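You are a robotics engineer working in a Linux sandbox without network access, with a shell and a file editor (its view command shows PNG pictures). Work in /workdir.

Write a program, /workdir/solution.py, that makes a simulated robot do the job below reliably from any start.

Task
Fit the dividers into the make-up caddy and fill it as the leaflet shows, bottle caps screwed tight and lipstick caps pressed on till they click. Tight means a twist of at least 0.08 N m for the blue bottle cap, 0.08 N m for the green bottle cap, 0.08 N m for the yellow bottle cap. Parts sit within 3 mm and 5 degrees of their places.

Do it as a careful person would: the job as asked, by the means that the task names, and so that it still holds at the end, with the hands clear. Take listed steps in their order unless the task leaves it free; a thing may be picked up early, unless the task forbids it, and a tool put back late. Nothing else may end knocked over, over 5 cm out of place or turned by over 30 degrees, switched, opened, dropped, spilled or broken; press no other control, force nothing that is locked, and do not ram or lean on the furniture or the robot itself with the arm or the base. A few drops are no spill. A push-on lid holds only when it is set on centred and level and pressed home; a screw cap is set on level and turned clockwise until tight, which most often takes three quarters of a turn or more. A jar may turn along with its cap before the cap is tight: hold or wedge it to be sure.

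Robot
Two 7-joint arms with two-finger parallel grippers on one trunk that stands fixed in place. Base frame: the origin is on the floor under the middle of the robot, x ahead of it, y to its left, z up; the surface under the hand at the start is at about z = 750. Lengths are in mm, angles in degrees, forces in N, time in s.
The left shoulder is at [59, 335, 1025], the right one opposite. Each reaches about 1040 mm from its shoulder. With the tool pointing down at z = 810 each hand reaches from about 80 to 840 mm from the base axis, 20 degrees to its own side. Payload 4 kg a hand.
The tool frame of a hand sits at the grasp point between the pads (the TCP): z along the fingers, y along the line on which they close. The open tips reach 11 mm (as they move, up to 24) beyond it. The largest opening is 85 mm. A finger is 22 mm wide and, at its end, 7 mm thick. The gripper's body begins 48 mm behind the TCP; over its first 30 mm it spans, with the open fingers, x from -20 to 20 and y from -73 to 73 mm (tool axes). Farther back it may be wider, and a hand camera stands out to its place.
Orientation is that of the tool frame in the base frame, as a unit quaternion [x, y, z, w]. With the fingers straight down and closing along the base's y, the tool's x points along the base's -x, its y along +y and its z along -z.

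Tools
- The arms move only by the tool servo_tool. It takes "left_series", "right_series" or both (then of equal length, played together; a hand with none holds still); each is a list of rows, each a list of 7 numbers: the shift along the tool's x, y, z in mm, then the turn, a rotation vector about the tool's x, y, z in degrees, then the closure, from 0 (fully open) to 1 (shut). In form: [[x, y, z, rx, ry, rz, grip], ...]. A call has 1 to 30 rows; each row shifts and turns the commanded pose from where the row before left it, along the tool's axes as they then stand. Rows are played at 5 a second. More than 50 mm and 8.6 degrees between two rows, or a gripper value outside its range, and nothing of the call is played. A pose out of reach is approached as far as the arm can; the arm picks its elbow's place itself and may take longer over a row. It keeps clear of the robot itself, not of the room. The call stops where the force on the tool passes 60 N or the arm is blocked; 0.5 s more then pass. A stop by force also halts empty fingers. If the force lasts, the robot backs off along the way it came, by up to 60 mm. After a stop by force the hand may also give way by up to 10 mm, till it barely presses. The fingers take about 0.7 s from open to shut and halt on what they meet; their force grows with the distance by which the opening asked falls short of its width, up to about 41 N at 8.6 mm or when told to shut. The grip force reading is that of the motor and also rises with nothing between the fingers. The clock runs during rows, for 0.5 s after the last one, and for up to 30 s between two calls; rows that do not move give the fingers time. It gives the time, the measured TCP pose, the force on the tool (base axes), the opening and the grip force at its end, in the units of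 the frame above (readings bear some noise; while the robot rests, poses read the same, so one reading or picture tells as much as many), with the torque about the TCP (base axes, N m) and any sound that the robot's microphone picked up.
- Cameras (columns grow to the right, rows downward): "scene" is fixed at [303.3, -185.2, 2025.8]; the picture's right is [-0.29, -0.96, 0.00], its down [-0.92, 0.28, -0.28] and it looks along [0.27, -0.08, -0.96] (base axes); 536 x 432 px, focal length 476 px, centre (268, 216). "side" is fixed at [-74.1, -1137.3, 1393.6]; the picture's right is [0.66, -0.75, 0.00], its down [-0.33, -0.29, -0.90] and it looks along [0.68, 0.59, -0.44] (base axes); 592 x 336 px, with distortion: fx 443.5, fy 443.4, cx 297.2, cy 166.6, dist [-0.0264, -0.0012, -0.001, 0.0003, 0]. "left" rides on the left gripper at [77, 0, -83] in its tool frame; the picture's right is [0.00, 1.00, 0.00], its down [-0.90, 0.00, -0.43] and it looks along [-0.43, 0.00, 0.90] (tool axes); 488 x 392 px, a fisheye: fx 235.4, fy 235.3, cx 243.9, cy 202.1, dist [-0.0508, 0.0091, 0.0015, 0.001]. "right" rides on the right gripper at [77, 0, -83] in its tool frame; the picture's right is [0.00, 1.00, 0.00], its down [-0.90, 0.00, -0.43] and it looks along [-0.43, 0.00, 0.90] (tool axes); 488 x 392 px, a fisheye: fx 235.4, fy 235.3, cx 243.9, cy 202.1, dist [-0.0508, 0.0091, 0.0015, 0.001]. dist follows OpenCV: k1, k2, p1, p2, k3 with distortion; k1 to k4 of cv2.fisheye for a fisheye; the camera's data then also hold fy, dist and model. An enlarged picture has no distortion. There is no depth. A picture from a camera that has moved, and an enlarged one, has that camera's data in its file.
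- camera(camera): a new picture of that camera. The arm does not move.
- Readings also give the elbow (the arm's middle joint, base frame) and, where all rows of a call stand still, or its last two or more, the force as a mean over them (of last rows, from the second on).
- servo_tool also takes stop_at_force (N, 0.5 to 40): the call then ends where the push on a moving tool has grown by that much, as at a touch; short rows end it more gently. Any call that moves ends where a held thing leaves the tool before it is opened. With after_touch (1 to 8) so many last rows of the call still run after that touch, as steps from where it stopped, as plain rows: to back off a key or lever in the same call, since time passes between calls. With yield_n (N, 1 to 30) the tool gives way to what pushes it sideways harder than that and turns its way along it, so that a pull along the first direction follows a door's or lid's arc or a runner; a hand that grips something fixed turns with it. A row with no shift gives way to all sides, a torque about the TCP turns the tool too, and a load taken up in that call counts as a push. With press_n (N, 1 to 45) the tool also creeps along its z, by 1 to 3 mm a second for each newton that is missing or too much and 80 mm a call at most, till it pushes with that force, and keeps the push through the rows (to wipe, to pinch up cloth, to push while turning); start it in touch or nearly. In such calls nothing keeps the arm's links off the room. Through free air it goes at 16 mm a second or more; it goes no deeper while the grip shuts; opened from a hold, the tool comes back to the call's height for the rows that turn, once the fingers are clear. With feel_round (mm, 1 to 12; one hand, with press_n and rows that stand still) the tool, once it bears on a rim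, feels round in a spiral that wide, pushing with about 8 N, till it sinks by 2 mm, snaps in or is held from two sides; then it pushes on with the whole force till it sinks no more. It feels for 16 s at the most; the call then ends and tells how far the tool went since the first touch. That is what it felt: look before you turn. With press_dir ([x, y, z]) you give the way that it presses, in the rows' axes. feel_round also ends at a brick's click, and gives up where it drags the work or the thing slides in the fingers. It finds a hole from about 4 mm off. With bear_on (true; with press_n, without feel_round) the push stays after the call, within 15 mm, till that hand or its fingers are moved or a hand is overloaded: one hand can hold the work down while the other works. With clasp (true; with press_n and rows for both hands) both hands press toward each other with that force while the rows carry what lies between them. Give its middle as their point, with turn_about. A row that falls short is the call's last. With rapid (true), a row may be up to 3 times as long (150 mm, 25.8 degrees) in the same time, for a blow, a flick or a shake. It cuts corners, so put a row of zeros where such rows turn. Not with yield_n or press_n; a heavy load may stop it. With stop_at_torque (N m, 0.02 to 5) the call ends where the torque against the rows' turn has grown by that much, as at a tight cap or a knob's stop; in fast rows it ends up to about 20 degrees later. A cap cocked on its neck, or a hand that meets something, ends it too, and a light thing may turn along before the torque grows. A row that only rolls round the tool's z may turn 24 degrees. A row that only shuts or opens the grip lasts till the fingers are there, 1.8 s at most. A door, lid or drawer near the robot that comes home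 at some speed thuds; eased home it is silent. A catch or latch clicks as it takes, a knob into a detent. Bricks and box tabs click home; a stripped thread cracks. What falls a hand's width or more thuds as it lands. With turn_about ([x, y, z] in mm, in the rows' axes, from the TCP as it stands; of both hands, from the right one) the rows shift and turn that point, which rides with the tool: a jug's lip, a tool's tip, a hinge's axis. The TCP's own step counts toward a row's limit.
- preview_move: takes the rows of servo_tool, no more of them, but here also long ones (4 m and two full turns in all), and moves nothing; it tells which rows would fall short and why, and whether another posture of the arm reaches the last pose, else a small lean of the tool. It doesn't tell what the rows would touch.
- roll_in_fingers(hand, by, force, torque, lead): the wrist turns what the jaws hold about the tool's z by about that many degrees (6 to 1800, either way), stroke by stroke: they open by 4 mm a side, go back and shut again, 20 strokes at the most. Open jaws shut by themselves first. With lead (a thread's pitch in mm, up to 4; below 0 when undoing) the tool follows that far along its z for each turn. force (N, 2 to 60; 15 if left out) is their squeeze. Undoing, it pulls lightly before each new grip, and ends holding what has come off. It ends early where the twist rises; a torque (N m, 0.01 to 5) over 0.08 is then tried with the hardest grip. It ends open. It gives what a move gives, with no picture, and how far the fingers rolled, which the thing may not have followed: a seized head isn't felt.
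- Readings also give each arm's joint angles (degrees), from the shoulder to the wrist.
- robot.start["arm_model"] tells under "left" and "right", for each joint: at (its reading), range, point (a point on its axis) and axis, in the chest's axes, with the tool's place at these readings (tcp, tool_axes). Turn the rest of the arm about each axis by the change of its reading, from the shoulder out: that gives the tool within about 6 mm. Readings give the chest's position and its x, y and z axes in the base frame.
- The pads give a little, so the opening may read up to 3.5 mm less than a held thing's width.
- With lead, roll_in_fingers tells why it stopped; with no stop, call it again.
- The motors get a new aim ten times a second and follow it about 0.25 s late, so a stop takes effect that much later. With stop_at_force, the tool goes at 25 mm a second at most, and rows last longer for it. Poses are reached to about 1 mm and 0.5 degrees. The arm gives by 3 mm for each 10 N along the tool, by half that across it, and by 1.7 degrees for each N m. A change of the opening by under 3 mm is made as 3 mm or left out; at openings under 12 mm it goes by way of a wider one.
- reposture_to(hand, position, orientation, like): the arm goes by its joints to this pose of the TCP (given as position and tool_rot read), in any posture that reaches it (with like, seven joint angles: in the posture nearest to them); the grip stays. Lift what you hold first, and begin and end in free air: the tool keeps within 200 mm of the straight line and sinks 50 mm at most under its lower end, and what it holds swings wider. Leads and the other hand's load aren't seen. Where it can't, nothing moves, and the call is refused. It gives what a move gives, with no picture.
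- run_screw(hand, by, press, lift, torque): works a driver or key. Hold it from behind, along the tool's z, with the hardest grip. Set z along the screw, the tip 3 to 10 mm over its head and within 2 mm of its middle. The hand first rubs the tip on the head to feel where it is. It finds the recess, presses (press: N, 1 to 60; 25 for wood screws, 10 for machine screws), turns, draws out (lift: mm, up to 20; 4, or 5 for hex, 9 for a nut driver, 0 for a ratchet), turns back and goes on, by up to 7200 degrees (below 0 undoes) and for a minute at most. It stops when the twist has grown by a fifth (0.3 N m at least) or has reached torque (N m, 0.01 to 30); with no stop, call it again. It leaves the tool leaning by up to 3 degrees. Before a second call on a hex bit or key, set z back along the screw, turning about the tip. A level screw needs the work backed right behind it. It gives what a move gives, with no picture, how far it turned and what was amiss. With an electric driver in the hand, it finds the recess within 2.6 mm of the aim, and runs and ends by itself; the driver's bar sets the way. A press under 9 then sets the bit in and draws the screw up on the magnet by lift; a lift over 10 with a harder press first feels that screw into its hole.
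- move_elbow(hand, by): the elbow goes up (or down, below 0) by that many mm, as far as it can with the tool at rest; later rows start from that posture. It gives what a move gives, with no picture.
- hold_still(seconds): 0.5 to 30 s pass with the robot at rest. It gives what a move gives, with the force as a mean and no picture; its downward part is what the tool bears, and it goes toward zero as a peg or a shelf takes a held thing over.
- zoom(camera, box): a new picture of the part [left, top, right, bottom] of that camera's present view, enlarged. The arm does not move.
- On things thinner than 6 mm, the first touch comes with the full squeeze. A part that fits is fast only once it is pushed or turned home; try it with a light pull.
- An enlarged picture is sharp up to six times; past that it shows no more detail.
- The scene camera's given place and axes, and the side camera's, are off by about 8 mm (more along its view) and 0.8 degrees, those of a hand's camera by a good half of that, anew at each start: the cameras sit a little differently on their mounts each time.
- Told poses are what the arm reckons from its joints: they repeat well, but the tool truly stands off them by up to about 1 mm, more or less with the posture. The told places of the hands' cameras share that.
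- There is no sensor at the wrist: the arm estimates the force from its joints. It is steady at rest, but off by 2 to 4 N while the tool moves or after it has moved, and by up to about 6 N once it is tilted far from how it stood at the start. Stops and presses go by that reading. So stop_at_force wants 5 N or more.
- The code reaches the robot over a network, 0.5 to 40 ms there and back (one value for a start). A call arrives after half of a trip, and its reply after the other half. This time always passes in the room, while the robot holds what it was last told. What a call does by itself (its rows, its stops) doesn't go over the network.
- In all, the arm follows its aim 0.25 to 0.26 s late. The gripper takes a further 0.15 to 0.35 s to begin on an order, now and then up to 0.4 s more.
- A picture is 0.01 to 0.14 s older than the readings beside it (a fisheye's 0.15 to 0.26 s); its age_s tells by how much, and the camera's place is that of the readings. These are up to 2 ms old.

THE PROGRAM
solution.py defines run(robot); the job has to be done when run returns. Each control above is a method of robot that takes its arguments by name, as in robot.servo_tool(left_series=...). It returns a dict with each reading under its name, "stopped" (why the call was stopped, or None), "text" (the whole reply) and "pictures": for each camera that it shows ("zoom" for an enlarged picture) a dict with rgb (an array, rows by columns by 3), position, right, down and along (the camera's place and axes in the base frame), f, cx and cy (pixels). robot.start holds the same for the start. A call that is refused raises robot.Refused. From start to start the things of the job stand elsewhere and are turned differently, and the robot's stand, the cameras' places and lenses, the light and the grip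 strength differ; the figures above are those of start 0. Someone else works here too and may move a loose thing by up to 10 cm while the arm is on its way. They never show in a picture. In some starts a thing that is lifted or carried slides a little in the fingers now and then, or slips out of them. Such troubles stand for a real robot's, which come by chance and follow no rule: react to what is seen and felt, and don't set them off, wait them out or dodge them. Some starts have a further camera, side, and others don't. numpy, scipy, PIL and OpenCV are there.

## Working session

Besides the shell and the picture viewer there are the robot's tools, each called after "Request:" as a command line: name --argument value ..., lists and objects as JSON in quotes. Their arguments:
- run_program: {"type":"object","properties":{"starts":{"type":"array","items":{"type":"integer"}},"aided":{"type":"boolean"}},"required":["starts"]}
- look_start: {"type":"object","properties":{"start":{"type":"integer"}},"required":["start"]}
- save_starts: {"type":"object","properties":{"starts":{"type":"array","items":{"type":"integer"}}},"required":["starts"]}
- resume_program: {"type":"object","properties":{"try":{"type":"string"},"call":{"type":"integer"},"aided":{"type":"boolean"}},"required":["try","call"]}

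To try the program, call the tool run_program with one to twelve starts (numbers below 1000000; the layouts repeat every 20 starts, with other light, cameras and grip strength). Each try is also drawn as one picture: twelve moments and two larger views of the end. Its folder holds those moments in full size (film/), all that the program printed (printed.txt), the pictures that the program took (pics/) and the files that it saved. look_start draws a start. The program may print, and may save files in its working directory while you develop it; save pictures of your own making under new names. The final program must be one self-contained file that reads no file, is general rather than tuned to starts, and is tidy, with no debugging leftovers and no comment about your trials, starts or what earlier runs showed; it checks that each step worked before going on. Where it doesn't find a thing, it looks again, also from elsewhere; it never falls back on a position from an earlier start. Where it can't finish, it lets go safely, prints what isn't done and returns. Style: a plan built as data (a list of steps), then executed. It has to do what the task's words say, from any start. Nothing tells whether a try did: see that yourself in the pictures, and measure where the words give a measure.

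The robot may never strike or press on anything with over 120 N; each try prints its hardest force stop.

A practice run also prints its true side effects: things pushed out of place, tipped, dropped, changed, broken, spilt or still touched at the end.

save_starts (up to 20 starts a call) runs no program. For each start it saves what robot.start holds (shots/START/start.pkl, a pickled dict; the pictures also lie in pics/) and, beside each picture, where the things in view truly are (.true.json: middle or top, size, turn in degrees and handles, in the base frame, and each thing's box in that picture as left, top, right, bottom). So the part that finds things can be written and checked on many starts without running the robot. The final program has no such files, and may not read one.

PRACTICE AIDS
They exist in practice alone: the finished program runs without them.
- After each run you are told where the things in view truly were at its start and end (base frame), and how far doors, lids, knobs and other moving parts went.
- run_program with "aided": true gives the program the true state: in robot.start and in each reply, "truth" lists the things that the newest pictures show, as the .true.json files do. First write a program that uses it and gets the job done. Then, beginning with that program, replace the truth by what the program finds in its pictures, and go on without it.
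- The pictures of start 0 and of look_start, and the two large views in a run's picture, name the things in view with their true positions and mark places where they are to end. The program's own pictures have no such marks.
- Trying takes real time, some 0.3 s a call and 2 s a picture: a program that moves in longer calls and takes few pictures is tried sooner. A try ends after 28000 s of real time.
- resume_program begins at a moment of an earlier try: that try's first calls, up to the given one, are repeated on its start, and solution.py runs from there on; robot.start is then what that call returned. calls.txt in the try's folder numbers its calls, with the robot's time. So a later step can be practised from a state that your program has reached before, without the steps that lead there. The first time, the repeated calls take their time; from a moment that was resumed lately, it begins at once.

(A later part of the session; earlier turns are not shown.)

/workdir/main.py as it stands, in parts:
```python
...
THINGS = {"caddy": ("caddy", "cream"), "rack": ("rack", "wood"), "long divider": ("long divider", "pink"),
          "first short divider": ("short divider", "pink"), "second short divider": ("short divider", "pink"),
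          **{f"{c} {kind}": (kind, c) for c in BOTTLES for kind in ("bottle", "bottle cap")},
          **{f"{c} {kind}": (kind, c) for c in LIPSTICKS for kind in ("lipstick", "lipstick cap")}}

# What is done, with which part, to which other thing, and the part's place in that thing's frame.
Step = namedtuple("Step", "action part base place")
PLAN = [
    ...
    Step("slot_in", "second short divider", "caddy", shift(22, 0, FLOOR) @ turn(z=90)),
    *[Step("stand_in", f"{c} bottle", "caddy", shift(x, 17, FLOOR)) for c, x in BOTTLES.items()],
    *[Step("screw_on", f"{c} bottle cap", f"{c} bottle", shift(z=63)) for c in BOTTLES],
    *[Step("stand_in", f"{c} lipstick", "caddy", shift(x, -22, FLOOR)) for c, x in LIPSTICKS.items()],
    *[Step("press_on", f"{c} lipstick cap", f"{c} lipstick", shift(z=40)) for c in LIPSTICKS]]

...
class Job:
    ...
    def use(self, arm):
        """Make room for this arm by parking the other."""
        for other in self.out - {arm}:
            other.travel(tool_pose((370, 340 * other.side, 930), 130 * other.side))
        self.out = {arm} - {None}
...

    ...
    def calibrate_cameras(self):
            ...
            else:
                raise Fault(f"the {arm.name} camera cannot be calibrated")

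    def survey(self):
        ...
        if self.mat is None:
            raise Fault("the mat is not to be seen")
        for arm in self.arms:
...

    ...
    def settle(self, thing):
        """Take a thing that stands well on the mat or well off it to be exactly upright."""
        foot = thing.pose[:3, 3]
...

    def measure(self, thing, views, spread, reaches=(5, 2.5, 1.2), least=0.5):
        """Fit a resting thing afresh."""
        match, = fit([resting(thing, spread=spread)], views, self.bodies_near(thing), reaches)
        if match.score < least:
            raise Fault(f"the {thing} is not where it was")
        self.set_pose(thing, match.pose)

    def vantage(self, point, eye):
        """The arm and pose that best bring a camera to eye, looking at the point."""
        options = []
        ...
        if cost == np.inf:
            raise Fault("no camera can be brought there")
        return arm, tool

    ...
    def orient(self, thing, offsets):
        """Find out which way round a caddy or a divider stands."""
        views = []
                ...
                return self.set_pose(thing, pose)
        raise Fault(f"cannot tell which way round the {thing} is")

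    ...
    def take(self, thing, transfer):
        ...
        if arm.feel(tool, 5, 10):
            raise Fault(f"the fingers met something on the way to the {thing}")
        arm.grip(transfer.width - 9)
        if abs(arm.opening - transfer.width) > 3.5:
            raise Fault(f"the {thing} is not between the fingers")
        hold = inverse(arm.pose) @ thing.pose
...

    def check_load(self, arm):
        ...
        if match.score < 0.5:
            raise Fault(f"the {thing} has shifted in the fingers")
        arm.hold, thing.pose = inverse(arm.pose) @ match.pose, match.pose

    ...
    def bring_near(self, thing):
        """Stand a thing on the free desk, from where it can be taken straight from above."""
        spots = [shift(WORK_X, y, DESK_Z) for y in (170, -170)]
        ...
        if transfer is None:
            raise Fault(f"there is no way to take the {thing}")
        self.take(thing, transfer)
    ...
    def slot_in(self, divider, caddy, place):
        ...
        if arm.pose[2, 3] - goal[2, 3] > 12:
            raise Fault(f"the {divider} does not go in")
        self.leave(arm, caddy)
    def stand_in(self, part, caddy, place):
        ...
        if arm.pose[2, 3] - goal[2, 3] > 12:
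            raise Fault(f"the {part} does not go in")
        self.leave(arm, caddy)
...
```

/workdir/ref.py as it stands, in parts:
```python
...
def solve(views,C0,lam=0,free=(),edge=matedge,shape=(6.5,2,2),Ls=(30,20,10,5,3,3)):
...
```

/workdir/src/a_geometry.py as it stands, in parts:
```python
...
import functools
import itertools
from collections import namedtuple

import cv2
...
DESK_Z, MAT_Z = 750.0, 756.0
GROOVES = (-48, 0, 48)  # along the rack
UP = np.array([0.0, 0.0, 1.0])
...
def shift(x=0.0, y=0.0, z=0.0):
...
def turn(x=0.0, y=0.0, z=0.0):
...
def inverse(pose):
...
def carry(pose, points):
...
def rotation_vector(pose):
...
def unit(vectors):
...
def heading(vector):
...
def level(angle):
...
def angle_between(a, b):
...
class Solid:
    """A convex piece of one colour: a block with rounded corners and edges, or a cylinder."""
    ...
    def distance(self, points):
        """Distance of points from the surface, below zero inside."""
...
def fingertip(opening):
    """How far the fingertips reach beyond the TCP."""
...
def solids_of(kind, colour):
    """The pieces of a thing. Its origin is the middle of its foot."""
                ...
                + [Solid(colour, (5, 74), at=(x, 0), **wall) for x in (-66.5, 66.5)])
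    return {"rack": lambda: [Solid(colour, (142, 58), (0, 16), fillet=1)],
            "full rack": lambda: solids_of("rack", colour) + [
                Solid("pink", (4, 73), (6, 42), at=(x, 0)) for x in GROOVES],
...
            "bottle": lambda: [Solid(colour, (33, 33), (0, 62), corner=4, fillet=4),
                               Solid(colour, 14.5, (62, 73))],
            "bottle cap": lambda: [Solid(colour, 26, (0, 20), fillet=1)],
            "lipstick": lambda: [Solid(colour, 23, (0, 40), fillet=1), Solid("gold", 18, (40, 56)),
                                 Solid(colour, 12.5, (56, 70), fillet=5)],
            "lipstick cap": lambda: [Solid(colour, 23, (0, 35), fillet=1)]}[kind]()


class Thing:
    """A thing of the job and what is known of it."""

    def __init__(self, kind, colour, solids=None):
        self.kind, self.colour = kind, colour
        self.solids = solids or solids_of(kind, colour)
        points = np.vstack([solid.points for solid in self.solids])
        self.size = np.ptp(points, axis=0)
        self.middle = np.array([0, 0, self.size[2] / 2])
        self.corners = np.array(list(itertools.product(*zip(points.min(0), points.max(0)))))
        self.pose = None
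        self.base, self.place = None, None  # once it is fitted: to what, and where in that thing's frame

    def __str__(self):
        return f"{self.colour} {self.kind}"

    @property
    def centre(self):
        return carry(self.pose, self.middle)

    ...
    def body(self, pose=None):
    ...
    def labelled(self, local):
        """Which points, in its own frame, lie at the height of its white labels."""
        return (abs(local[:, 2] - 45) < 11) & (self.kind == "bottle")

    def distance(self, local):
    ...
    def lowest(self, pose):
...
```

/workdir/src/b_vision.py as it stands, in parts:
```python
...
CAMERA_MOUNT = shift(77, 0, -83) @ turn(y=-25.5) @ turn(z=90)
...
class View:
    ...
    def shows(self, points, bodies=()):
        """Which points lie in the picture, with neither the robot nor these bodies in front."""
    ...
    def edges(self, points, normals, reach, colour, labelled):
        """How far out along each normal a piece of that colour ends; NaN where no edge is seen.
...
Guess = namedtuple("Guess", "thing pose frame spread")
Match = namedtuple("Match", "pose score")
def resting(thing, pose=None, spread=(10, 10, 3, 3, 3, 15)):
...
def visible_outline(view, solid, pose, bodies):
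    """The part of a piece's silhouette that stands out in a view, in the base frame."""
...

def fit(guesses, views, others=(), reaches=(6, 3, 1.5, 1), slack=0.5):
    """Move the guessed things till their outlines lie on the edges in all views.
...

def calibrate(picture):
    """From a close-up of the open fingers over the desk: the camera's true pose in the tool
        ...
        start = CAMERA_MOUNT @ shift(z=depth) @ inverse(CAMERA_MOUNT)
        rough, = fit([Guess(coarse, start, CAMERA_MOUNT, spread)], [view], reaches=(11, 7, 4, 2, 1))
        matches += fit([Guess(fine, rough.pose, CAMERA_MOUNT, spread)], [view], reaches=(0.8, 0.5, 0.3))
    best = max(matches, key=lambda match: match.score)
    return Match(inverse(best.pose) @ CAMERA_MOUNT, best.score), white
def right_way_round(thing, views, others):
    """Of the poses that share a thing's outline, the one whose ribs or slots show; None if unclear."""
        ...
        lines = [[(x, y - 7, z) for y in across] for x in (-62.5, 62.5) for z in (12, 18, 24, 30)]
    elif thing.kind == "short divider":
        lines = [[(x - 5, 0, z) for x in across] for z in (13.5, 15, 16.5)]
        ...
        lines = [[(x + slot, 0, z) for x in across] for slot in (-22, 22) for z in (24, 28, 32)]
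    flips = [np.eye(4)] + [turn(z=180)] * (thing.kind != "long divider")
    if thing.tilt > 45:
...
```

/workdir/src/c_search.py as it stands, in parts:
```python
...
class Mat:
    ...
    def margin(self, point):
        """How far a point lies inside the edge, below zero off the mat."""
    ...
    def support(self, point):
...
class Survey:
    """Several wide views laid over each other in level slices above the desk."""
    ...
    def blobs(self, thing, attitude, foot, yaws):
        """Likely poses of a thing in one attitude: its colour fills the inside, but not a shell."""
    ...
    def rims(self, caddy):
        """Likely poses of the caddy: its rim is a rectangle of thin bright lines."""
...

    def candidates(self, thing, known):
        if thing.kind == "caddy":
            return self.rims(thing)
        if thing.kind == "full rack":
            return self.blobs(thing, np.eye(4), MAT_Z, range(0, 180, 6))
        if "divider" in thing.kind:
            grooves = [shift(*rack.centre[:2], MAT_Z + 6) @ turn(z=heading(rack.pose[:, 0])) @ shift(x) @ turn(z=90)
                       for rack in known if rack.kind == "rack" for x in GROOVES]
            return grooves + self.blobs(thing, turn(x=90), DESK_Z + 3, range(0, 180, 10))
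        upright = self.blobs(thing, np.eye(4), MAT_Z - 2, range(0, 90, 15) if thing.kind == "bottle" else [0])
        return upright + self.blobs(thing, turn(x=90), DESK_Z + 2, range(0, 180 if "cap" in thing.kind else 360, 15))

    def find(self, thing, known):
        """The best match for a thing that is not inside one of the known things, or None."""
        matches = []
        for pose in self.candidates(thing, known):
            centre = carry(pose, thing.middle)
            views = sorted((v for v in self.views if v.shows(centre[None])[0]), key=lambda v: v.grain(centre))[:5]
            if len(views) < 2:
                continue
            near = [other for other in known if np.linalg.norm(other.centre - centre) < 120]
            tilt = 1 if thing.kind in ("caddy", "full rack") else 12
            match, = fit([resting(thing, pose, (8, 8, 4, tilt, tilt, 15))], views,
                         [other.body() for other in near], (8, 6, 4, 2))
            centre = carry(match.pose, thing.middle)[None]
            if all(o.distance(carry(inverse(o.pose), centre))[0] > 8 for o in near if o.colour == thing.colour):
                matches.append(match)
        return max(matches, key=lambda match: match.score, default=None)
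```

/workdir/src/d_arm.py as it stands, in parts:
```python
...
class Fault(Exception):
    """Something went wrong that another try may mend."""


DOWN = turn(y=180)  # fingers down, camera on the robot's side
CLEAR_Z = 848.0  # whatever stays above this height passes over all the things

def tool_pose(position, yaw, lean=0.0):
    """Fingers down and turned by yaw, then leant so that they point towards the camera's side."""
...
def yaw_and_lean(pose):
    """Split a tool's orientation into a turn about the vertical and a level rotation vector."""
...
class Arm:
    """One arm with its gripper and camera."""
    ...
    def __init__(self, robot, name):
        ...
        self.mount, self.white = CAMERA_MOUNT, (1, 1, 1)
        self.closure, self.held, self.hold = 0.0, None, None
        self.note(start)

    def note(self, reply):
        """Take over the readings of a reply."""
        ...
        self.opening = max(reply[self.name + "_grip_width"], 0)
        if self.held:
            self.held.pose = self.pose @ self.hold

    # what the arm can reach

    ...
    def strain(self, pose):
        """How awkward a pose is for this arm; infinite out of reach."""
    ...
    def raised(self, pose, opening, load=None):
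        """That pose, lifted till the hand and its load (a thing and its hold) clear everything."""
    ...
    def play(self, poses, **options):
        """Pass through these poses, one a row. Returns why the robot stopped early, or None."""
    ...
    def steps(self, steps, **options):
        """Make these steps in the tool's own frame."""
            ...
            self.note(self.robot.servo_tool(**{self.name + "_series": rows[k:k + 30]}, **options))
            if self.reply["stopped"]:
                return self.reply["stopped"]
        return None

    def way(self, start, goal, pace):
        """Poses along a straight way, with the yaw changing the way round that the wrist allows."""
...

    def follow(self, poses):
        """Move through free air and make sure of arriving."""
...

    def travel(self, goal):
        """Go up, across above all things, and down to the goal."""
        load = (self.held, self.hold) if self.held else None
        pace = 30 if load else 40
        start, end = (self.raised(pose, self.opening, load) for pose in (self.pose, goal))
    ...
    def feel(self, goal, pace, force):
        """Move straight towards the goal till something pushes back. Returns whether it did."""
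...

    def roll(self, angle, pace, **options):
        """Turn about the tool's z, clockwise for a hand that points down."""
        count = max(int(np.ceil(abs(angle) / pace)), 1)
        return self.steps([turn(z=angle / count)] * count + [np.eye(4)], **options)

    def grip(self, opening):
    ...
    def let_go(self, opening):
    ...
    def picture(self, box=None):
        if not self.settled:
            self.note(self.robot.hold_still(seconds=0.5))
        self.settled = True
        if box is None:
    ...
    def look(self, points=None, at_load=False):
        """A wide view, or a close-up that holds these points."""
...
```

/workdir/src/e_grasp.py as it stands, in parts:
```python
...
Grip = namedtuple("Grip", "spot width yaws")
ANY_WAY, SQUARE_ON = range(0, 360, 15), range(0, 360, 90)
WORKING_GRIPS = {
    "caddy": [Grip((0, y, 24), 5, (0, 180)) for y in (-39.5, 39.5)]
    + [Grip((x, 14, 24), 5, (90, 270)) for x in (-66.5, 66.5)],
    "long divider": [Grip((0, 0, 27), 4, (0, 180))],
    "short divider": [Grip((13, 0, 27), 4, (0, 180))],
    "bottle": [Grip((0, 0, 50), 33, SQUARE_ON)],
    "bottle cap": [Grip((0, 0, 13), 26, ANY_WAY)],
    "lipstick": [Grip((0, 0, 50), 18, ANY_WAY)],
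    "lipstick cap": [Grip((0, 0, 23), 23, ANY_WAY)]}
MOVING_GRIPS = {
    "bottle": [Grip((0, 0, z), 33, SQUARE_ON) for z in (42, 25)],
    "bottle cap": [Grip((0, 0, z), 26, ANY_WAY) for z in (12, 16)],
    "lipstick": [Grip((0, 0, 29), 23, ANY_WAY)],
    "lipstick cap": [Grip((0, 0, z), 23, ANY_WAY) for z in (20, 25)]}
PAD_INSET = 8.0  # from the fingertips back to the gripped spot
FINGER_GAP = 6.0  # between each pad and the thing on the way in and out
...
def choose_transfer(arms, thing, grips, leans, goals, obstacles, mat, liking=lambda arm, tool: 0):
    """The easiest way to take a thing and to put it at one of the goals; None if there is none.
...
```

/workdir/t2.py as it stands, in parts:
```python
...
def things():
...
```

```bash
cd /workdir && python3 - <<'E'
p='src/a_geometry.py';s=open(p).read()
i=s.index('    return {"rack": lambda');j=s.index('    def __str__')
s=s[:i]+'''    return {"rack": lambda: [Solid(colour, (142, 58), (0, 16), fillet=1)],
            "full rack": lambda: solids_of("rack", colour) + [
                Solid("pink", (4, 73), (6, 42), at=(x, 0)) for x in GROOVES],
            "long divider": lambda: [Solid(colour, (127, 36), (-2, 2), corner=3, at=(0, 18), on_edge=True)],
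            "short divider": lambda: [Solid(colour, (73, 36), (-2, 2), corner=3, at=(0, 18), on_edge=True)],
            "bottle": lambda: [Solid(colour, (33, 33), (0, 62), corner=4, fillet=4), Solid(colour, 14.5, (62, 73))],
            "bottle cap": lambda: [Solid(colour, 26, (0, 20), fillet=1)],
            "closed bottle": lambda: solids_of("bottle", colour)[:1] + [Solid(colour, 26, (62, 82), fillet=1)],
            "lipstick": lambda: [Solid(colour, 23.2, (0, 43), fillet=1), Solid("gold", 17.2, (43.5, 56)),
                                 Solid(colour, 12.3, (50, 71), fillet=6.1)],
            "lipstick cap": lambda: [Solid(colour, 23, (0, 35), fillet=1)],
            "closed lipstick": lambda: [Solid(colour, 23.1, (0, 77), fillet=1)]}[kind]()


class Thing:
    """A thing of the job and what is known of it."""

    def __init__(self, kind, colour, solids=None):
        self.colour = colour
        self.become(kind, solids)
        self.pose, self.steady = None, False  # steady: it stands upright on level ground
        self.base, self.place = None, None  # what it has been put in or on, and its pose in that thing's frame

    def become(self, kind, solids=None):
        self.kind, self.solids = kind, solids or solids_of(kind, self.colour)
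        points = np.vstack([solid.points for solid in self.solids])
        self.size = np.ptp(points, axis=0)
        self.middle = np.array([0, 0, self.size[2] / 2])
        self.corners = np.array(list(itertools.product(*zip(points.min(0), points.max(0)))))
        self.__dict__.pop("skin", None)

'''+s[j:]
s=s.replace('(self.kind == "bottle")','self.kind.endswith("bottle")')
open(p,'w').write(s)

p='src/b_vision.py';s=open(p).read()
i=s.index('def fit(');j=s.index('def calibrate(')
s=s[:i]+'''def fit(guess, views, others=(), reaches=(6, 3, 1.5, 1)):
    """Move the guessed thing till its outline lies on the edges in all views.

    Each view's edges may be biased, and each but the first may be slightly out of place.
    The match's score is the share of the outline that an edge confirms."""
    thing, frame = guess.thing, guess.frame
    spread = np.concatenate([guess.spread] + [[0.5 if k else 0.01] * 3 + [0.3] for k in range(len(views))])
    state, pose = np.zeros(len(spread)), guess.pose
    for reach in (*reaches, reaches[-1]):
        rows, gaps, grains = [np.zeros((0, len(state)))], [[]], [[]]
        for at, view in zip(range(6, len(state), 4), views):
            bodies = [(solids, shift(*state[at:at + 3]) @ place) for solids, place in (thing.body(pose), *others)]
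            for solid in thing.solids:
                points, normals = visible_outline(view, solid, bodies[0][1], bodies)
                if len(points) < 3:
                    continue
                grain, labelled = view.grain(points), thing.labelled(carry(inverse(pose), points))
                row = np.zeros((len(points), len(state)))
                row[:, :3] = normals @ frame[:3, :3]
                row[:, 3:6] = np.radians(np.cross(points - carry(frame, state[:3]), normals)) @ frame[:3, :3]
                row[:, at:at + 3], row[:, at + 3] = normals, grain
                rows.append(row)
                grains.append(grain)
                gaps.append(view.edges(points, normals, reach, solid.colour, labelled) - state[at + 3] * grain)
        rows, gaps, grains = np.vstack(rows), np.concatenate(gaps), np.concatenate(grains)
        score = np.sum(abs(gaps) < 0.4 + 0.6 * grains) / max(len(gaps), 15 * len(views))
        found = np.isfinite(gaps)
        rows, gaps, noise = rows[found], gaps[found], np.maximum(0.7 * grains[found], reach / 4)
        change = np.zeros(len(state))
        for _ in range(5):
            weighted = rows.T / (noise ** 2 + (gaps - rows @ change) ** 2) / 2
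            change = np.linalg.solve(weighted @ rows + np.diag(spread ** -2.0), weighted @ gaps - state / spread ** 2)
        state += change
        pose = frame @ shift(*state[:3]) @ turn(*state[3:6]) @ inverse(frame) @ guess.pose
    return Match(pose, score)


def best_of(matches):
    return max(matches, key=lambda match: match.score, default=Match(None, 0))


'''+s[j:]
s=s.replace('''rough, = fit([Guess(coarse, start, CAMERA_MOUNT, spread)], [view]''','''rough = fit(Guess(coarse, start, CAMERA_MOUNT, spread), [view]''')
s=s.replace('''matches += fit([Guess(fine, rough.pose, CAMERA_MOUNT, spread)], [view], reaches=(0.8, 0.5, 0.3))
    best = max(matches, key=lambda match: match.score)''','''matches.append(fit(Guess(fine, rough.pose, CAMERA_MOUNT, spread), [view], reaches=(0.8, 0.5, 0.3)))
    best = best_of(matches)''')
open(p,'w').write(s)

p='src/c_search.py';s=open(p).read()
i=s.index('    def candidates(')
s=s[:i]+'''    def candidates(self, thing, known):
        if thing.kind == "caddy":
            return self.rims(thing)
        if "rack" in thing.kind:
            return self.blobs(thing, np.eye(4), MAT_Z, range(0, 180, 6))
        if "divider" in thing.kind:
            grooves = [shift(*rack.centre[:2], MAT_Z + 6) @ turn(z=heading(rack.pose[:, 0])) @ shift(x) @ turn(z=90)
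                       for rack in known if rack.kind == "rack" for x in GROOVES]
            return grooves + self.blobs(thing, turn(x=90), DESK_Z + 3, range(0, 180, 10))
        upright = self.blobs(thing, np.eye(4), MAT_Z - 2, range(0, 90, 15) if thing.kind.endswith("bottle") else [0])
        return upright + self.blobs(thing, turn(x=90), DESK_Z + 2, range(0, 180 if "cap" in thing.kind else 360, 15))

    def find(self, thing, known, likely=()):
        """The best match for a thing that is not inside one of the known things."""
        matches = []
        for pose in [*likely, *self.candidates(thing, known)]:
            centre = carry(pose, thing.middle)
            views = sorted((v for v in self.views if v.shows(centre[None])[0]), key=lambda v: v.grain(centre))[:5]
            if len(views) < 2:
                continue
            near = [other for other in known if np.linalg.norm(other.centre - centre) < 120]
            tilt = 1 if thing.size[0] > 130 else 12
            match = fit(resting(thing, pose, (8, 8, 4, tilt, tilt, 15)), views, [o.body() for o in near], (8, 6, 4, 2))
            centre = carry(match.pose, thing.middle)[None]
            if all(o.distance(carry(inverse(o.pose), centre))[0] > 8 for o in near if o.colour == thing.colour):
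                matches.append(match)
        return best_of(matches)
'''
open(p,'w').write(s)

p='src/d_arm.py';s=open(p).read()
s=s.replace('''    """Something went wrong that another try may mend."""
''','''    """Something went wrong that another try may mend, if need be after looking for a thing."""

    def __init__(self, message, missing=None):
        super().__init__(message)
        self.missing = missing
''')
s=s.replace("CLEAR_Z = 848.0","CLEAR_Z = 850.0")
s=s.replace("        self.closure, self.held, self.hold = 0.0, None, None\n","        self.closure, self.clicked = 0.0, False\n        self.held, self.hold, self.width = None, None, 0  # the load, its pose in the tool frame, its width\n")
s=s.replace('''        if self.held:
            self.held.pose = self.pose @ self.hold

''','''        self.torque = reply[self.name + "_moment"][2]
        self.clicked |= bool(re.search(r"heard:.*(snap|click)", reply.get("text", "")))
        if self.held:
            self.held.pose = self.pose @ self.hold

    def wait(self):
        self.note(self.robot.hold_still(seconds=0.5))

    def keep_hold(self):
        """Make sure that the load is still between the fingers."""
        if self.held and self.opening < self.width - 3:
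            thing, self.held = self.held, None
            raise Fault(f"the {thing} has slipped from the fingers", thing)

''')
s=s.replace('''            if self.reply["stopped"]:
                return self.reply["stopped"]
''','''            self.keep_hold()
            if self.reply["stopped"]:
                return self.reply["stopped"]
''')
i=s.index('    def follow(');j=s.index('    def travel(')
s=s[:i]+'''    def follow(self, poses, within=2.5):
        """Move through free air and make sure of arriving."""
        goal = poses[-1]
        for _ in range(3):
            stopped = self.play(poses + [goal])
            error = inverse(goal) @ self.pose
            off = max(np.linalg.norm(error[:3, 3]), 2 * np.linalg.norm(rotation_vector(error)))
            if stopped or off < within or off > 25:
                break
            poses = self.way(self.pose, goal, 10)
        if stopped or off > 6:
            raise Fault(f"the {self.name} arm did not arrive ({stopped or 'out of reach'})")

    def move(self, goal, pace=25, within=2.5):
        self.follow(self.way(self.pose, goal, pace), within)

    def rise(self):
        """Go straight up till the hand and its load clear everything."""
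        self.move(self.raised(self.pose, self.opening, self.held and (self.held, self.hold)), 12)

'''+s[j:]
s=s.replace('''        load = (self.held, self.hold) if self.held else None
''','''        load = self.held and (self.held, self.hold)
''')
s=s.replace('''    def roll(self''','''    def press(self, force, **options):
        self.steps([np.eye(4)] * 5, press_n=force, **options)

    def roll(self''')
s=s.replace("return self.steps([turn(z=angle / count)] * count + [np.eye(4)], **options)","return self.steps([turn(z=angle / count)] * count + [np.eye(4)] * 2, **options)")
s=s.replace("            self.note(self.robot.hold_still(seconds=0.5))\n        self.settled","            self.wait()\n        self.settled")
open(p,'w').write(s)

p='src/a_geometry.py';s=open(p).read()
s=s.replace("import itertools\nfrom collections import namedtuple","import itertools\nimport re\nfrom collections import Counter, namedtuple")
open(p,'w').write(s)

p='src/e_grasp.py';s=open(p).read()
s=s.replace('''    "bottle cap": [Grip((0, 0, 13), 26, ANY_WAY)],
    "lipstick": [Grip((0, 0, 50), 18, ANY_WAY)],
    "lipstick cap": [Grip((0, 0, 23), 23, ANY_WAY)]}''','''    "bottle cap": [Grip((0, 0, 15), 26, ANY_WAY)],
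    "closed bottle": [Grip((0, 0, 77), 26, ANY_WAY)],
    "lipstick": [Grip((0, 0, 53), 17, ANY_WAY)],
    "lipstick cap": [Grip((0, 0, 25), 23, ANY_WAY)],
    "closed lipstick": [Grip((0, 0, 67), 23, ANY_WAY)]}''')
open(p,'w').write(s)
E
cat > src/f_job.py <<'E'


# ------------------------------------------------------------------ the plan

FLOOR = 8.0  # the caddy's floor above its foot
BOTTLES = {"blue": -44, "green": 0, "yellow": 44}  # places along the caddy
LIPSTICKS = {"red": -44, "orange": 0, "purple": 44}
THINGS = {"caddy": ("caddy", "cream"), "rack": ("rack", "wood"), "long divider": ("long divider", "pink"),
          "first short divider": ("short divider", "pink"), "second short divider": ("short divider", "pink"),
          **{f"{c} {kind}": (kind, c) for c in BOTTLES for kind in ("bottle", "bottle cap")},
          **{f"{c} {kind}": (kind, c) for c in LIPSTICKS for kind in ("lipstick", "lipstick cap")}}

# What is done, with which part, to which other thing, and the part's place in that thing's frame.
Step = namedtuple("Step", "action part base place")
PLAN = [
    Step("set_out", "caddy", None, None),
    Step("slot_in", "long divider", "caddy", shift(0, -5, FLOOR)),
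    Step("slot_in", "first short divider", "caddy", shift(-22, 0, FLOOR) @ turn(z=90)),
    Step("slot_in", "second short divider", "caddy", shift(22, 0, FLOOR) @ turn(z=90)),
    *[Step("stand_in", f"{c} bottle", "caddy", shift(x, 17, FLOOR)) for c, x in BOTTLES.items()],
    *[Step("screw_on", f"{c} bottle cap", f"{c} bottle", shift(z=66)) for c in BOTTLES],
    *[Step("stand_in", f"{c} lipstick", "caddy", shift(x, -22, FLOOR)) for c, x in LIPSTICKS.items()],
    *[Step("press_on", f"{c} lipstick cap", f"{c} lipstick", shift(z=42)) for c in LIPSTICKS],
    Step("look_over", "caddy", None, None)]
TRIES = 6  # for each step

WORK_X = 365.0  # the free strip of desk in front of the mat, where both arms reach straight down
LEANS = (0, 8, -8, 16, -16)
TIGHT = 0.18  # the twist that a bottle cap has to bear, well above the 0.08 asked


def alike(thing, pose):
    """The poses in which a thing is as good as in this one."""
    turns = {"caddy": (0, 180), "long divider": (0, 180), "short divider": (0,),
             "bottle": SQUARE_ON, "closed bottle": SQUARE_ON}.get(thing.kind, ANY_WAY)
    return [pose @ turn(z=yaw) for yaw in turns]


def nearest_alike(thing, pose):
    """Of those poses, the one that is nearest to how the thing stands."""
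    if "lipstick" in thing.kind:
        return pose @ turn(z=heading((inverse(pose) @ thing.pose)[:, 0]))
    return min(alike(thing, pose), key=lambda other: np.linalg.norm(rotation_vector(inverse(other) @ thing.pose)))


def misfit(thing, pose):
    """How far a thing is from a pose, as a share of the 3 mm and 5 degrees that are allowed."""
    pose = nearest_alike(thing, pose)
    return max(np.linalg.norm(carry(pose, thing.middle) - thing.centre) / 3,
               np.linalg.norm(rotation_vector(inverse(pose) @ thing.pose)) / 5)


# ------------------------------------------------------------------ knowing where things are

class Lookout:
    """What is known of the things on the desk, and the ways of finding out."""

    def __init__(self, robot):
        self.arms = [Arm(robot, "left"), Arm(robot, "right")]
        self.things = {name: Thing(*what) for name, what in THINGS.items()}
        self.caddy = self.things["caddy"]
        self.mat, self.out, self.searches = None, set(self.arms), 0

    def use(self, arm):
        """Make room for this arm by parking the other."""
        for other in self.out - {arm}:
            other.travel(tool_pose((370, 340 * other.side, 930), 130 * other.side))
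        self.out = {arm} - {None}
        return arm

    def holder(self, thing):
        return next((arm for arm in self.arms if arm.held is thing), None)

    def others(self, thing=None):
        return [t for t in self.things.values() if t.pose is not None and t is not thing and not self.holder(t)]

    def bodies_near(self, thing):
        return [t.body() for t in self.others(thing) if np.linalg.norm(t.centre - thing.centre) < 130]

    def set_pose(self, thing, pose):
        """Record a thing's pose; what stands in or on it goes along."""
        thing.pose = pose
        if thing.base:
            thing.place = inverse(thing.base.pose) @ pose
        for other in self.things.values():
            if other.base is thing:
                self.set_pose(other, pose @ other.place)

    def calibrate_cameras(self):
        for arm in self.arms:
            self.use(arm).grip(Arm.SPAN)
            for x, y in ((350, 100), (330, 160), (370, 60)):
                arm.travel(tool_pose((x, y * arm.side, 830), 90 * arm.side, 33))
                match, arm.white = calibrate(arm.picture((124, 192, 364, 382)))
                arm.mount = match.pose
                if match.score > 0.8:
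                    break
            else:
                raise Fault(f"the {arm.name} camera cannot be calibrated")

    def wide_view(self, arm, tool):
        self.use(arm).travel(tool)
        if not arm.held:
            arm.grip(Arm.SPAN)
        return arm.look()

    def survey(self, views):
        """Wide views of the whole mat, from in front and from above; from elsewhere each time."""
        aside = 40 * np.sin(2 * self.searches)
        self.searches += 1
        views = views + [self.wide_view(arm, tool_pose((480, y * arm.side - 20 + aside, 960), 30 * arm.side, -20))
                         for arm in self.arms[::-1] for y in (230, 60)]
        mat = self.mat or Survey(views).mat
        if mat is None:
            raise Fault("the mat is not to be seen")
        views += [self.wide_view(arm, tool_pose((*carry(mat.pose, (-30, y * arm.side + aside, 0))[:2], 960), 180, 15))
                  for arm in self.arms for y in (80, 260)]
        return Survey(views, self.mat)

    def find(self, thing, survey, least):
        """Look for a thing in a survey; one that is not seen there keeps its pose."""
        known = [t for t in self.others(thing) if t.base is not thing]
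        shapes = [thing] + [Thing("full rack", "wood")] * (thing.kind == "rack")
        likely = [] if thing.pose is None or thing.lowest(thing.pose) > MAT_Z + 12 else [thing.pose]
        match = best_of(survey.find(shape, known, likely) for shape in shapes)
        if match.score < least:
            return False
        earlier, thing.pose = thing.pose, match.pose
        if thing is self.caddy and earlier is not None and earlier[:3, 0] @ thing.pose[:3, 0] < 0:
            thing.pose = thing.pose @ turn(z=180)
        self.settle(thing)
        return True

    def find_all(self, views=()):
        survey = self.survey(list(views))
        self.mat = survey.mat
        for thing in self.things.values():
            if not (thing.base or self.holder(thing) or self.find(thing, survey, 0.35) or thing is self.caddy):
                thing.pose = None

    def find_again(self, thing, everywhere):
        """Look for a thing round where it was last, and then, if need be, for all things."""
        views = []
        if thing.pose is not None:
            spot = np.r_[thing.centre[:2], MAT_Z]
            for angle in 50 * self.searches + np.array([60, 180, 300]):
                views.append(self.wide_view(*self.vantage(spot, spot + 70 * level(angle) + 200 * UP)))
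            self.searches += 1
        if everywhere or not views or not self.find(thing, Survey(views, self.mat), 0.6):
            self.find_all(views)

    def settle(self, thing):
        """Take a thing that stands well on the mat or well off it to be exactly upright."""
        foot = thing.pose[:3, 3]
        height = MAT_Z + 6 if "divider" in thing.kind else self.mat.support(foot)
        level_ground = thing.size[0] > 50 or abs(self.mat.margin(foot)) > 0.7 * thing.size[0]
        thing.steady = thing.tilt < 13 and level_ground and abs(foot[2] - height) < 5
        upright = shift(*thing.centre[:2], height) @ turn(z=heading(thing.pose[:, 0]))
        self.set_pose(thing, upright if thing.steady else thing.pose)

    def measure(self, thing, views, spread, reaches=(6, 3, 1.5, 1), least=0.55):
        """Fit a resting thing afresh."""
        match = fit(resting(thing, spread=spread), views, self.bodies_near(thing), reaches)
        if match.score < least:
            raise Fault(f"the {thing} is not where it was", thing)
        self.set_pose(thing, match.pose)

    def vantage(self, point, eye):
        """The arm and pose that best bring a camera to eye, looking at the point."""
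        options = []
        for arm, yaw, lean in itertools.product(self.arms, range(0, 360, 20), range(-15, 50, 15)):
            tool = tool_pose((0, 0, 0), yaw, lean)
            tool = shift(*eye - carry(tool, CAMERA_MOUNT[:3, 3])) @ tool
            tool = arm.raised(tool, arm.opening, arm.held and (arm.held, arm.hold))
            for back in (0, 80, 160):
                nearer = shift(*back * unit((arm.shoulder - eye) * (1, 1, 0))) @ tool
                aside = angle_between(carry(inverse(nearer @ CAMERA_MOUNT), point), np.array([0, -0.25, 1]))
                change = np.linalg.norm(rotation_vector(inverse(arm.pose) @ tool))
                cost = arm.strain(nearer) + (aside / 18) ** 2 + change / 60 + 2 * (arm not in self.out) + back / 10
                options.append((cost, arm, nearer))
        cost, arm, tool = min(options, key=lambda option: option[0])
        if cost == np.inf:
            raise Fault("no camera can be brought there")
        return arm, tool

    def close_up(self, thing, offset, also=None):
        """A close-up of a thing, and maybe of another with it, from that offset."""
        arm, tool = self.vantage(thing.centre, thing.centre + offset)
        self.use(arm).travel(tool)
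        return arm.look(np.vstack([carry(t.pose, t.corners) for t in (thing, also) if t]))

    def examine(self, thing):
        """Measure a thing that may lie or lean, from two sides."""
        across = heading(thing.centre) + 90
        views = [self.close_up(thing, 70 * level(across + angle) + 160 * UP) for angle in (20, 160)]
        self.measure(thing, views, (6, 6, 4, 10, 10, 10))
        thing.steady = thing.tilt < 3

    def orient(self, thing, offsets):
        """Find out which way round a caddy or a divider stands."""
        views = []
        for offset in offsets:
            views.append(self.close_up(thing, thing.pose[:3, :3] @ offset))
            self.measure(thing, views[::-1], (4, 4, 0.5, 0.5, 0.5, 3))
            pose = right_way_round(thing, views, self.bodies_near(thing))
            if pose is not None:
                return self.set_pose(thing, pose)
        raise Fault(f"cannot tell which way round the {thing} is")

    def inspect(self, part):
        """Measure the caddy and a part in it, from two sides."""
        side = -1 if "lipstick" in part.kind else 1
        views = [self.close_up(part, self.caddy.pose[:3, :3] @ (x, 40 * side, 160), self.caddy) for x in (-45, 45)]
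        self.measure_caddy(views)
        self.measure_part(part, views)

    def measure_caddy(self, views):
        """The caddy may have been pushed round by the work."""
        starts = [self.caddy.pose] + [
            shift(*part.centre) @ turn(z=angle) @ shift(*-part.centre) @ self.caddy.pose
            for part in self.others() if part.kind == "closed bottle" for angle in (-8, -16, -24)]
        for start in starts:
            self.set_pose(self.caddy, start)
            match = fit(resting(self.caddy, spread=(5, 5, 0.3, 0.1, 0.1, 5)), views, self.bodies_near(self.caddy))
            if match.score > 0.65:
                return self.set_pose(self.caddy, match.pose)
        self.set_pose(self.caddy, starts[0])
        raise Fault("the caddy is not where it was", self.caddy)

    def measure_part(self, part, views):
        spread = (3, 3, 2, 1.5, 1.5, 5) if "divider" in part.kind else (4, 4, 0.4, 0.5, 0.5, 10)
        turns = (0, -20) if part.kind == "closed bottle" else (0,)
        match = best_of(fit(resting(part, part.pose @ turn(z=angle), spread), views, self.bodies_near(part))
                        for angle in turns)
        if match.score < 0.5:
            part.base = None
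            raise Fault(f"the {part} is not in its place", part)
        self.set_pose(part, match.pose)


# ------------------------------------------------------------------ taking and putting

class Handler(Lookout):
    """The ways of moving things."""

    def plan(self, thing, grips, leans, goals, **options):
        obstacles = np.vstack([carry(other.pose, other.skin) for other in self.others(thing)])
        return choose_transfer(self.arms, thing, grips[thing.kind], leans, goals, obstacles, self.mat, **options)

    def take(self, thing, transfer, lift=25):
        if transfer is None:
            raise Fault(f"there is no way to take the {thing}", thing)
        arm, opening = self.use(transfer.arm), transfer.width + 2 * FINGER_GAP
        arm.grip(opening)
        tool = thing.pose @ transfer.grasp
        tips = carry(tool, [(x, 0, fingertip(opening)) for x in (-11, 11)])[:, 2].min()
        rise = carry(thing.pose, thing.skin)[:, 2].max() + 10 - tips
        arm.travel(shift(z=rise) @ tool)
        self.measure(thing, [arm.look(carry(thing.pose, thing.corners))], (5, 5, 0.5, 0.5, 0.5, 5))
        tool = thing.pose @ transfer.grasp
        arm.move(shift(z=rise) @ tool)
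        if arm.feel(tool, 5, 10):
            raise Fault(f"the fingers met something on the way to the {thing}", thing)
        arm.grip(transfer.width - 9)
        if abs(arm.opening - transfer.width) > 3:
            arm.grip(opening)
            raise Fault(f"the {thing} is not between the fingers", thing)
        hold, pinch = inverse(arm.pose) @ thing.pose, inverse(transfer.grasp)
        arm.hold = shift(hold[0, 3] - pinch[0, 3], 0, hold[2, 3] - pinch[2, 3]) @ pinch
        arm.held, arm.width, arm.source, thing.base = thing, transfer.width, thing.pose, None
        arm.move(shift(z=lift) @ arm.pose, 8)
        return arm

    def check_load(self, arm):
        """Measure how the load lies in the fingers. Returns whether it had shifted."""
        thing = arm.held
        view = arm.look(carry(thing.pose, np.vstack([thing.corners, thing.corners - 8 * UP])), at_load=True)
        arm.keep_hold()
        pads, expected = arm.pose @ shift(z=fingertip(arm.opening) - PAD_INSET), arm.pose @ arm.hold
        others = self.bodies_near(thing)
        match = fit(Guess(thing, expected, pads, (0.7, 0.3, 0.7, 0.4, 0.7, 0.4)), [view], others, (3, 1.5, 1, 0.7))
        if match.score < 0.85:
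            slid = best_of(fit(Guess(thing, shift(z=-drop) @ pads @ turn(y=angle) @ inverse(pads) @ expected, pads,
                                     (3, 0.3, 3, 0.4, 5, 0.4)), [view], others, (5, 3, 1.5, 0.7))
                           for drop in (0, 6, 12) for angle in (0, -10, 10, -20, 20))
            match = slid if slid.score > match.score + 0.15 else match
        if match.score < 0.4:
            raise Fault(f"the {thing} has shifted in the fingers")
        arm.hold, thing.pose = inverse(arm.pose) @ match.pose, match.pose
        return np.linalg.norm(carry(match.pose, thing.corners) - carry(expected, thing.corners), axis=1).max() > 2

    def release(self, arm, base=None):
        thing = arm.held
        arm.let_go(arm.opening + 2 * FINGER_GAP)
        thing.base = base
        self.set_pose(thing, thing.pose)
        arm.rise()

    def put_down(self, arm, goal):
        thing = arm.held
        arm.travel(shift(z=18) @ goal @ inverse(arm.hold))
        self.check_load(arm)
        arm.move(shift(z=6) @ goal @ inverse(arm.hold))
        arm.feel(shift(z=-4) @ goal @ inverse(arm.hold), 1.5, 6)
        self.release(arm)
        thing.pose = goal
        self.settle(thing)

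    def free_spots(self, thing):
        spots = [np.array([WORK_X, y, DESK_Z]) for y in (170, -170, 230, -230)]
        return [shift(*spot) for spot in spots if all(
            other.distance(carry(inverse(other.pose), [spot + 10 * UP]))[0] > 50 for other in self.others(thing))][:2]

    def bring_near(self, thing):
        """Stand a thing on the free desk, from where it can be taken straight from above."""
        goals = [spot @ turn(z=yaw) for spot in self.free_spots(thing) for yaw in range(0, 360, 30)]
        transfer = self.plan(thing, MOVING_GRIPS, range(-70, 71, 10), goals,
                             liking=lambda arm, tool: 3 * (tool[1, 3] * arm.side < 0))
        self.put_down(self.take(thing, transfer), transfer.goal)

    def fetch(self, part, goals, leans, **options):
        """Have a part in a hand, held so that it can be put at one of the goals."""
        if part.pose is None:
            raise Fault(f"the {part} is not to be seen", part)
        if not part.steady:
            self.examine(part)
        transfer = self.plan(part, WORKING_GRIPS, leans, goals, **options) if part.steady else None
        if transfer is None:
            self.bring_near(part)
            transfer = self.plan(part, WORKING_GRIPS, leans, goals, **options)
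        return self.take(part, transfer), transfer.goal

    def line_up(self, part, base, place, leans, rise, **options):
        """Hold a part straight above its place. Returns the arm and the tool's pose at that place."""
        arm = self.holder(part)
        if arm is None:
            arm, goal = self.fetch(part, alike(part, base.pose @ place), leans, **options)
            arm.aim = inverse(base.pose) @ goal

        def tool():
            return base.pose @ arm.aim @ inverse(arm.hold)

        spread = (5, 5, 0.3, 0.1, 0.1, 5)
        for _ in range(3):
            self.use(arm).travel(arm.raised(shift(*tool()[:2, 0] * -55) @ tool(), arm.opening, (part, arm.hold)))
            self.check_load(arm)
            first = arm.look(carry(base.pose, base.corners))
            self.measure(base, [first], spread)
            arm.travel(shift(z=rise) @ tool())
            if not self.check_load(arm):
                self.measure(base, [arm.look(carry(base.pose, base.corners)), first], spread, (3, 1.5, 1))
                arm.move(shift(z=rise - 4) @ tool(), within=0.8)
                return arm, tool()
        raise Fault(f"the {part} keeps shifting in the fingers")

    def lower(self, arm, goal):
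        """Lower the load till it touches. Returns how far above the goal it has stopped."""
        if not arm.feel(shift(z=6) @ goal, 3, 10):
            arm.feel(shift(z=-4) @ goal, 1.5, 7)
        return arm.pose[2, 3] - goal[2, 3]


# ------------------------------------------------------------------ the steps

class Job(Handler):
    """The steps of the plan, each of which raises a Fault unless it has worked."""

    def __init__(self, robot):
        super().__init__(robot)
        self.done = set()

    def redo(self, thing):
        """Have the step of this part checked or done again."""
        self.done -= {k for k, step in enumerate(PLAN) if self.things[step.part] is thing and step.base}

    def set_out(self, caddy, *_):
        """Bring the caddy to where both hands can work in it, and see which way round it is."""
        if caddy.pose is None:
            raise Fault("the caddy is not to be seen", caddy)
        goals = alike(caddy, shift(WORK_X, 0, DESK_Z) @ turn(z=90))
        if self.holder(caddy):
            self.put_down(self.holder(caddy), nearest_alike(caddy, goals[0]))
        elif not caddy.steady or misfit(caddy, goals[0]) > 5:
            transfer = self.plan(caddy, WORKING_GRIPS, LEANS + (24, -24), goals)
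            self.put_down(self.take(caddy, transfer), transfer.goal)
        self.orient(caddy, [(20, 0, 170), (-40, 0, 170), (70, 0, 170)])

    def slot_in(self, divider, caddy, place):
        if divider.pose is None or self.holder(divider) or misfit(divider, caddy.pose @ place) > 1:
            if divider.kind == "short divider" and divider.steady and not (self.holder(divider) or divider.base):
                side = -np.sign(divider.pose[1, 1])
                self.orient(divider, [(0, side * 110, 150), (20, side * 130, 140), (0, -side * 110, 150)])
            arm, goal = self.line_up(divider, caddy, place, LEANS, 44)
            if self.lower(arm, goal) > 2:
                arm.press(14, feel_round=3)
                if self.lower(arm, goal) > 10:
                    raise Fault(f"the {divider} does not go in")
            self.release(arm, caddy)
        divider.base, divider.place = caddy, inverse(caddy.pose) @ divider.pose
        self.inspect(divider)
        if misfit(divider, caddy.pose @ place) > 0.8:
            raise Fault(f"the {divider} is not home")

    def stand_in(self, part, caddy, place):
        if part.pose is None or self.holder(part) or misfit(part, caddy.pose @ place) > 6:
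            arm, goal = self.line_up(part, caddy, place, LEANS[:3], 46)
            if self.lower(arm, goal) > 10:
                raise Fault(f"the {part} does not go in")
            self.release(arm, caddy)
        part.base, part.place = caddy, inverse(caddy.pose) @ part.pose
        for allowed in (0.55, 0.6, 0.7, 0.8):
            self.inspect(part)
            if misfit(part, caddy.pose @ place) < allowed:
                return
            self.nudge(part, nearest_alike(part, caddy.pose @ place))
        raise Fault(f"the {part} does not stay in its place")

    def nudge(self, part, goal):
        arm = self.take(part, self.plan(part, WORKING_GRIPS, LEANS[:3], [goal]), 2)
        arm.move(shift(z=4) @ goal @ inverse(arm.hold), within=0.8)
        arm.feel(shift(z=-3) @ goal @ inverse(arm.hold), 1.5, 6)
        self.release(arm, self.caddy)

    def close(self, base, cap):
        """From now on the two are one thing, which may have shifted in its cell."""
        base.become("closed " + base.kind)
        self.things = {name: base if thing is cap else thing for name, thing in self.things.items()}

    def screw_on(self, cap, bottle, place):
        if cap.base is None:
            arm, goal = self.line_up(cap, bottle, place, [0], 20, liking=lambda arm, tool: (150 - arm.twist(tool)) / 60)
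            if abs(self.lower(arm, goal)) > 3.5:
                raise Fault(f"the {cap} does not sit on the neck")
            arm.let_go(arm.opening + 8)
            cap.base = bottle
            self.set_pose(cap, cap.pose)
        else:
            arm = self.use(min(self.arms, key=lambda arm: np.linalg.norm(arm.shoulder - cap.centre)))
            arm.grip(34)
        spot = carry(cap.pose, WORKING_GRIPS[cap.kind][0].spot) + UP * (fingertip(26) - PAD_INSET)
        for stroke in range(14):
            tool = tool_pose(spot, yaw_and_lean(arm.pose)[0])
            if arm.twist(tool) < -55 or np.linalg.norm(arm.pose[:3, 3] - spot) > 12:
                arm.travel(tool_pose(spot, heading(spot - arm.shoulder) + 180 + 150))
            else:
                arm.move(tool)
            twist = self.tighten(arm, 100)
            spot[2] = max(arm.pose[2, 3], spot[2] - 1)
            arm.steps([shift(z=-6)])
            if twist > TIGHT:
                self.close(bottle, cap)
                return arm.rise()
        raise Fault(f"the {cap} does not get tight")

    @staticmethod
    def tighten(arm, angle):
        """Turn a cap by one stroke, pressing the caddy down. Returns the twist that it bears at the end,
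        which is what the reading drops by as the fingers open."""
        arm.grip(0)
        if arm.roll(angle, 8, press_n=12, stop_at_torque=0.25):
            arm.roll(5, 2.5, press_n=12)
        loaded = arm.torque
        arm.grip(arm.opening + 8)
        return loaded - arm.torque

    def press_on(self, cap, lipstick, place):
        arm, goal = self.line_up(cap, lipstick, place, [0], 40)
        arm.clicked = False
        if self.lower(arm, goal) > 8:
            arm.press(10, feel_round=3)
        for force in (12, 20, 28):
            if not arm.clicked and self.lower(arm, goal) < 8:
                arm.press(force)
        if not arm.clicked:
            raise Fault(f"the {cap} does not click")
        arm.let_go(arm.opening + 2 * FINGER_GAP)
        self.close(lipstick, cap)
        arm.rise()

    def look_over(self, caddy, *_):
        """Measure all parts once more."""

    def recover(self, fault, tries):
        for arm in self.out:
            arm.wait()
            arm.keep_hold()
            arm.rise()
        if fault.missing:
            thing = fault.missing
            self.find_again(self.caddy if thing.base else thing, everywhere=tries > 2)


def run(robot):
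    job, failures = Job(robot), Counter()
    job.calibrate_cameras()
    job.find_all()
    while left := [k for k in range(len(PLAN)) if k not in job.done]:
        step = PLAN[left[0]]
        try:
            getattr(job, step.action)(job.things[step.part], job.things.get(step.base), step.place)
            job.done.add(left[0])
        except Fault as fault:
            print(fault)
            failures[left[0]] += 1
            if failures[left[0]] >= TRIES:
                break
            job.recover(fault, failures[left[0]])
    job.use(None)
E
```

```text
(no output)
```

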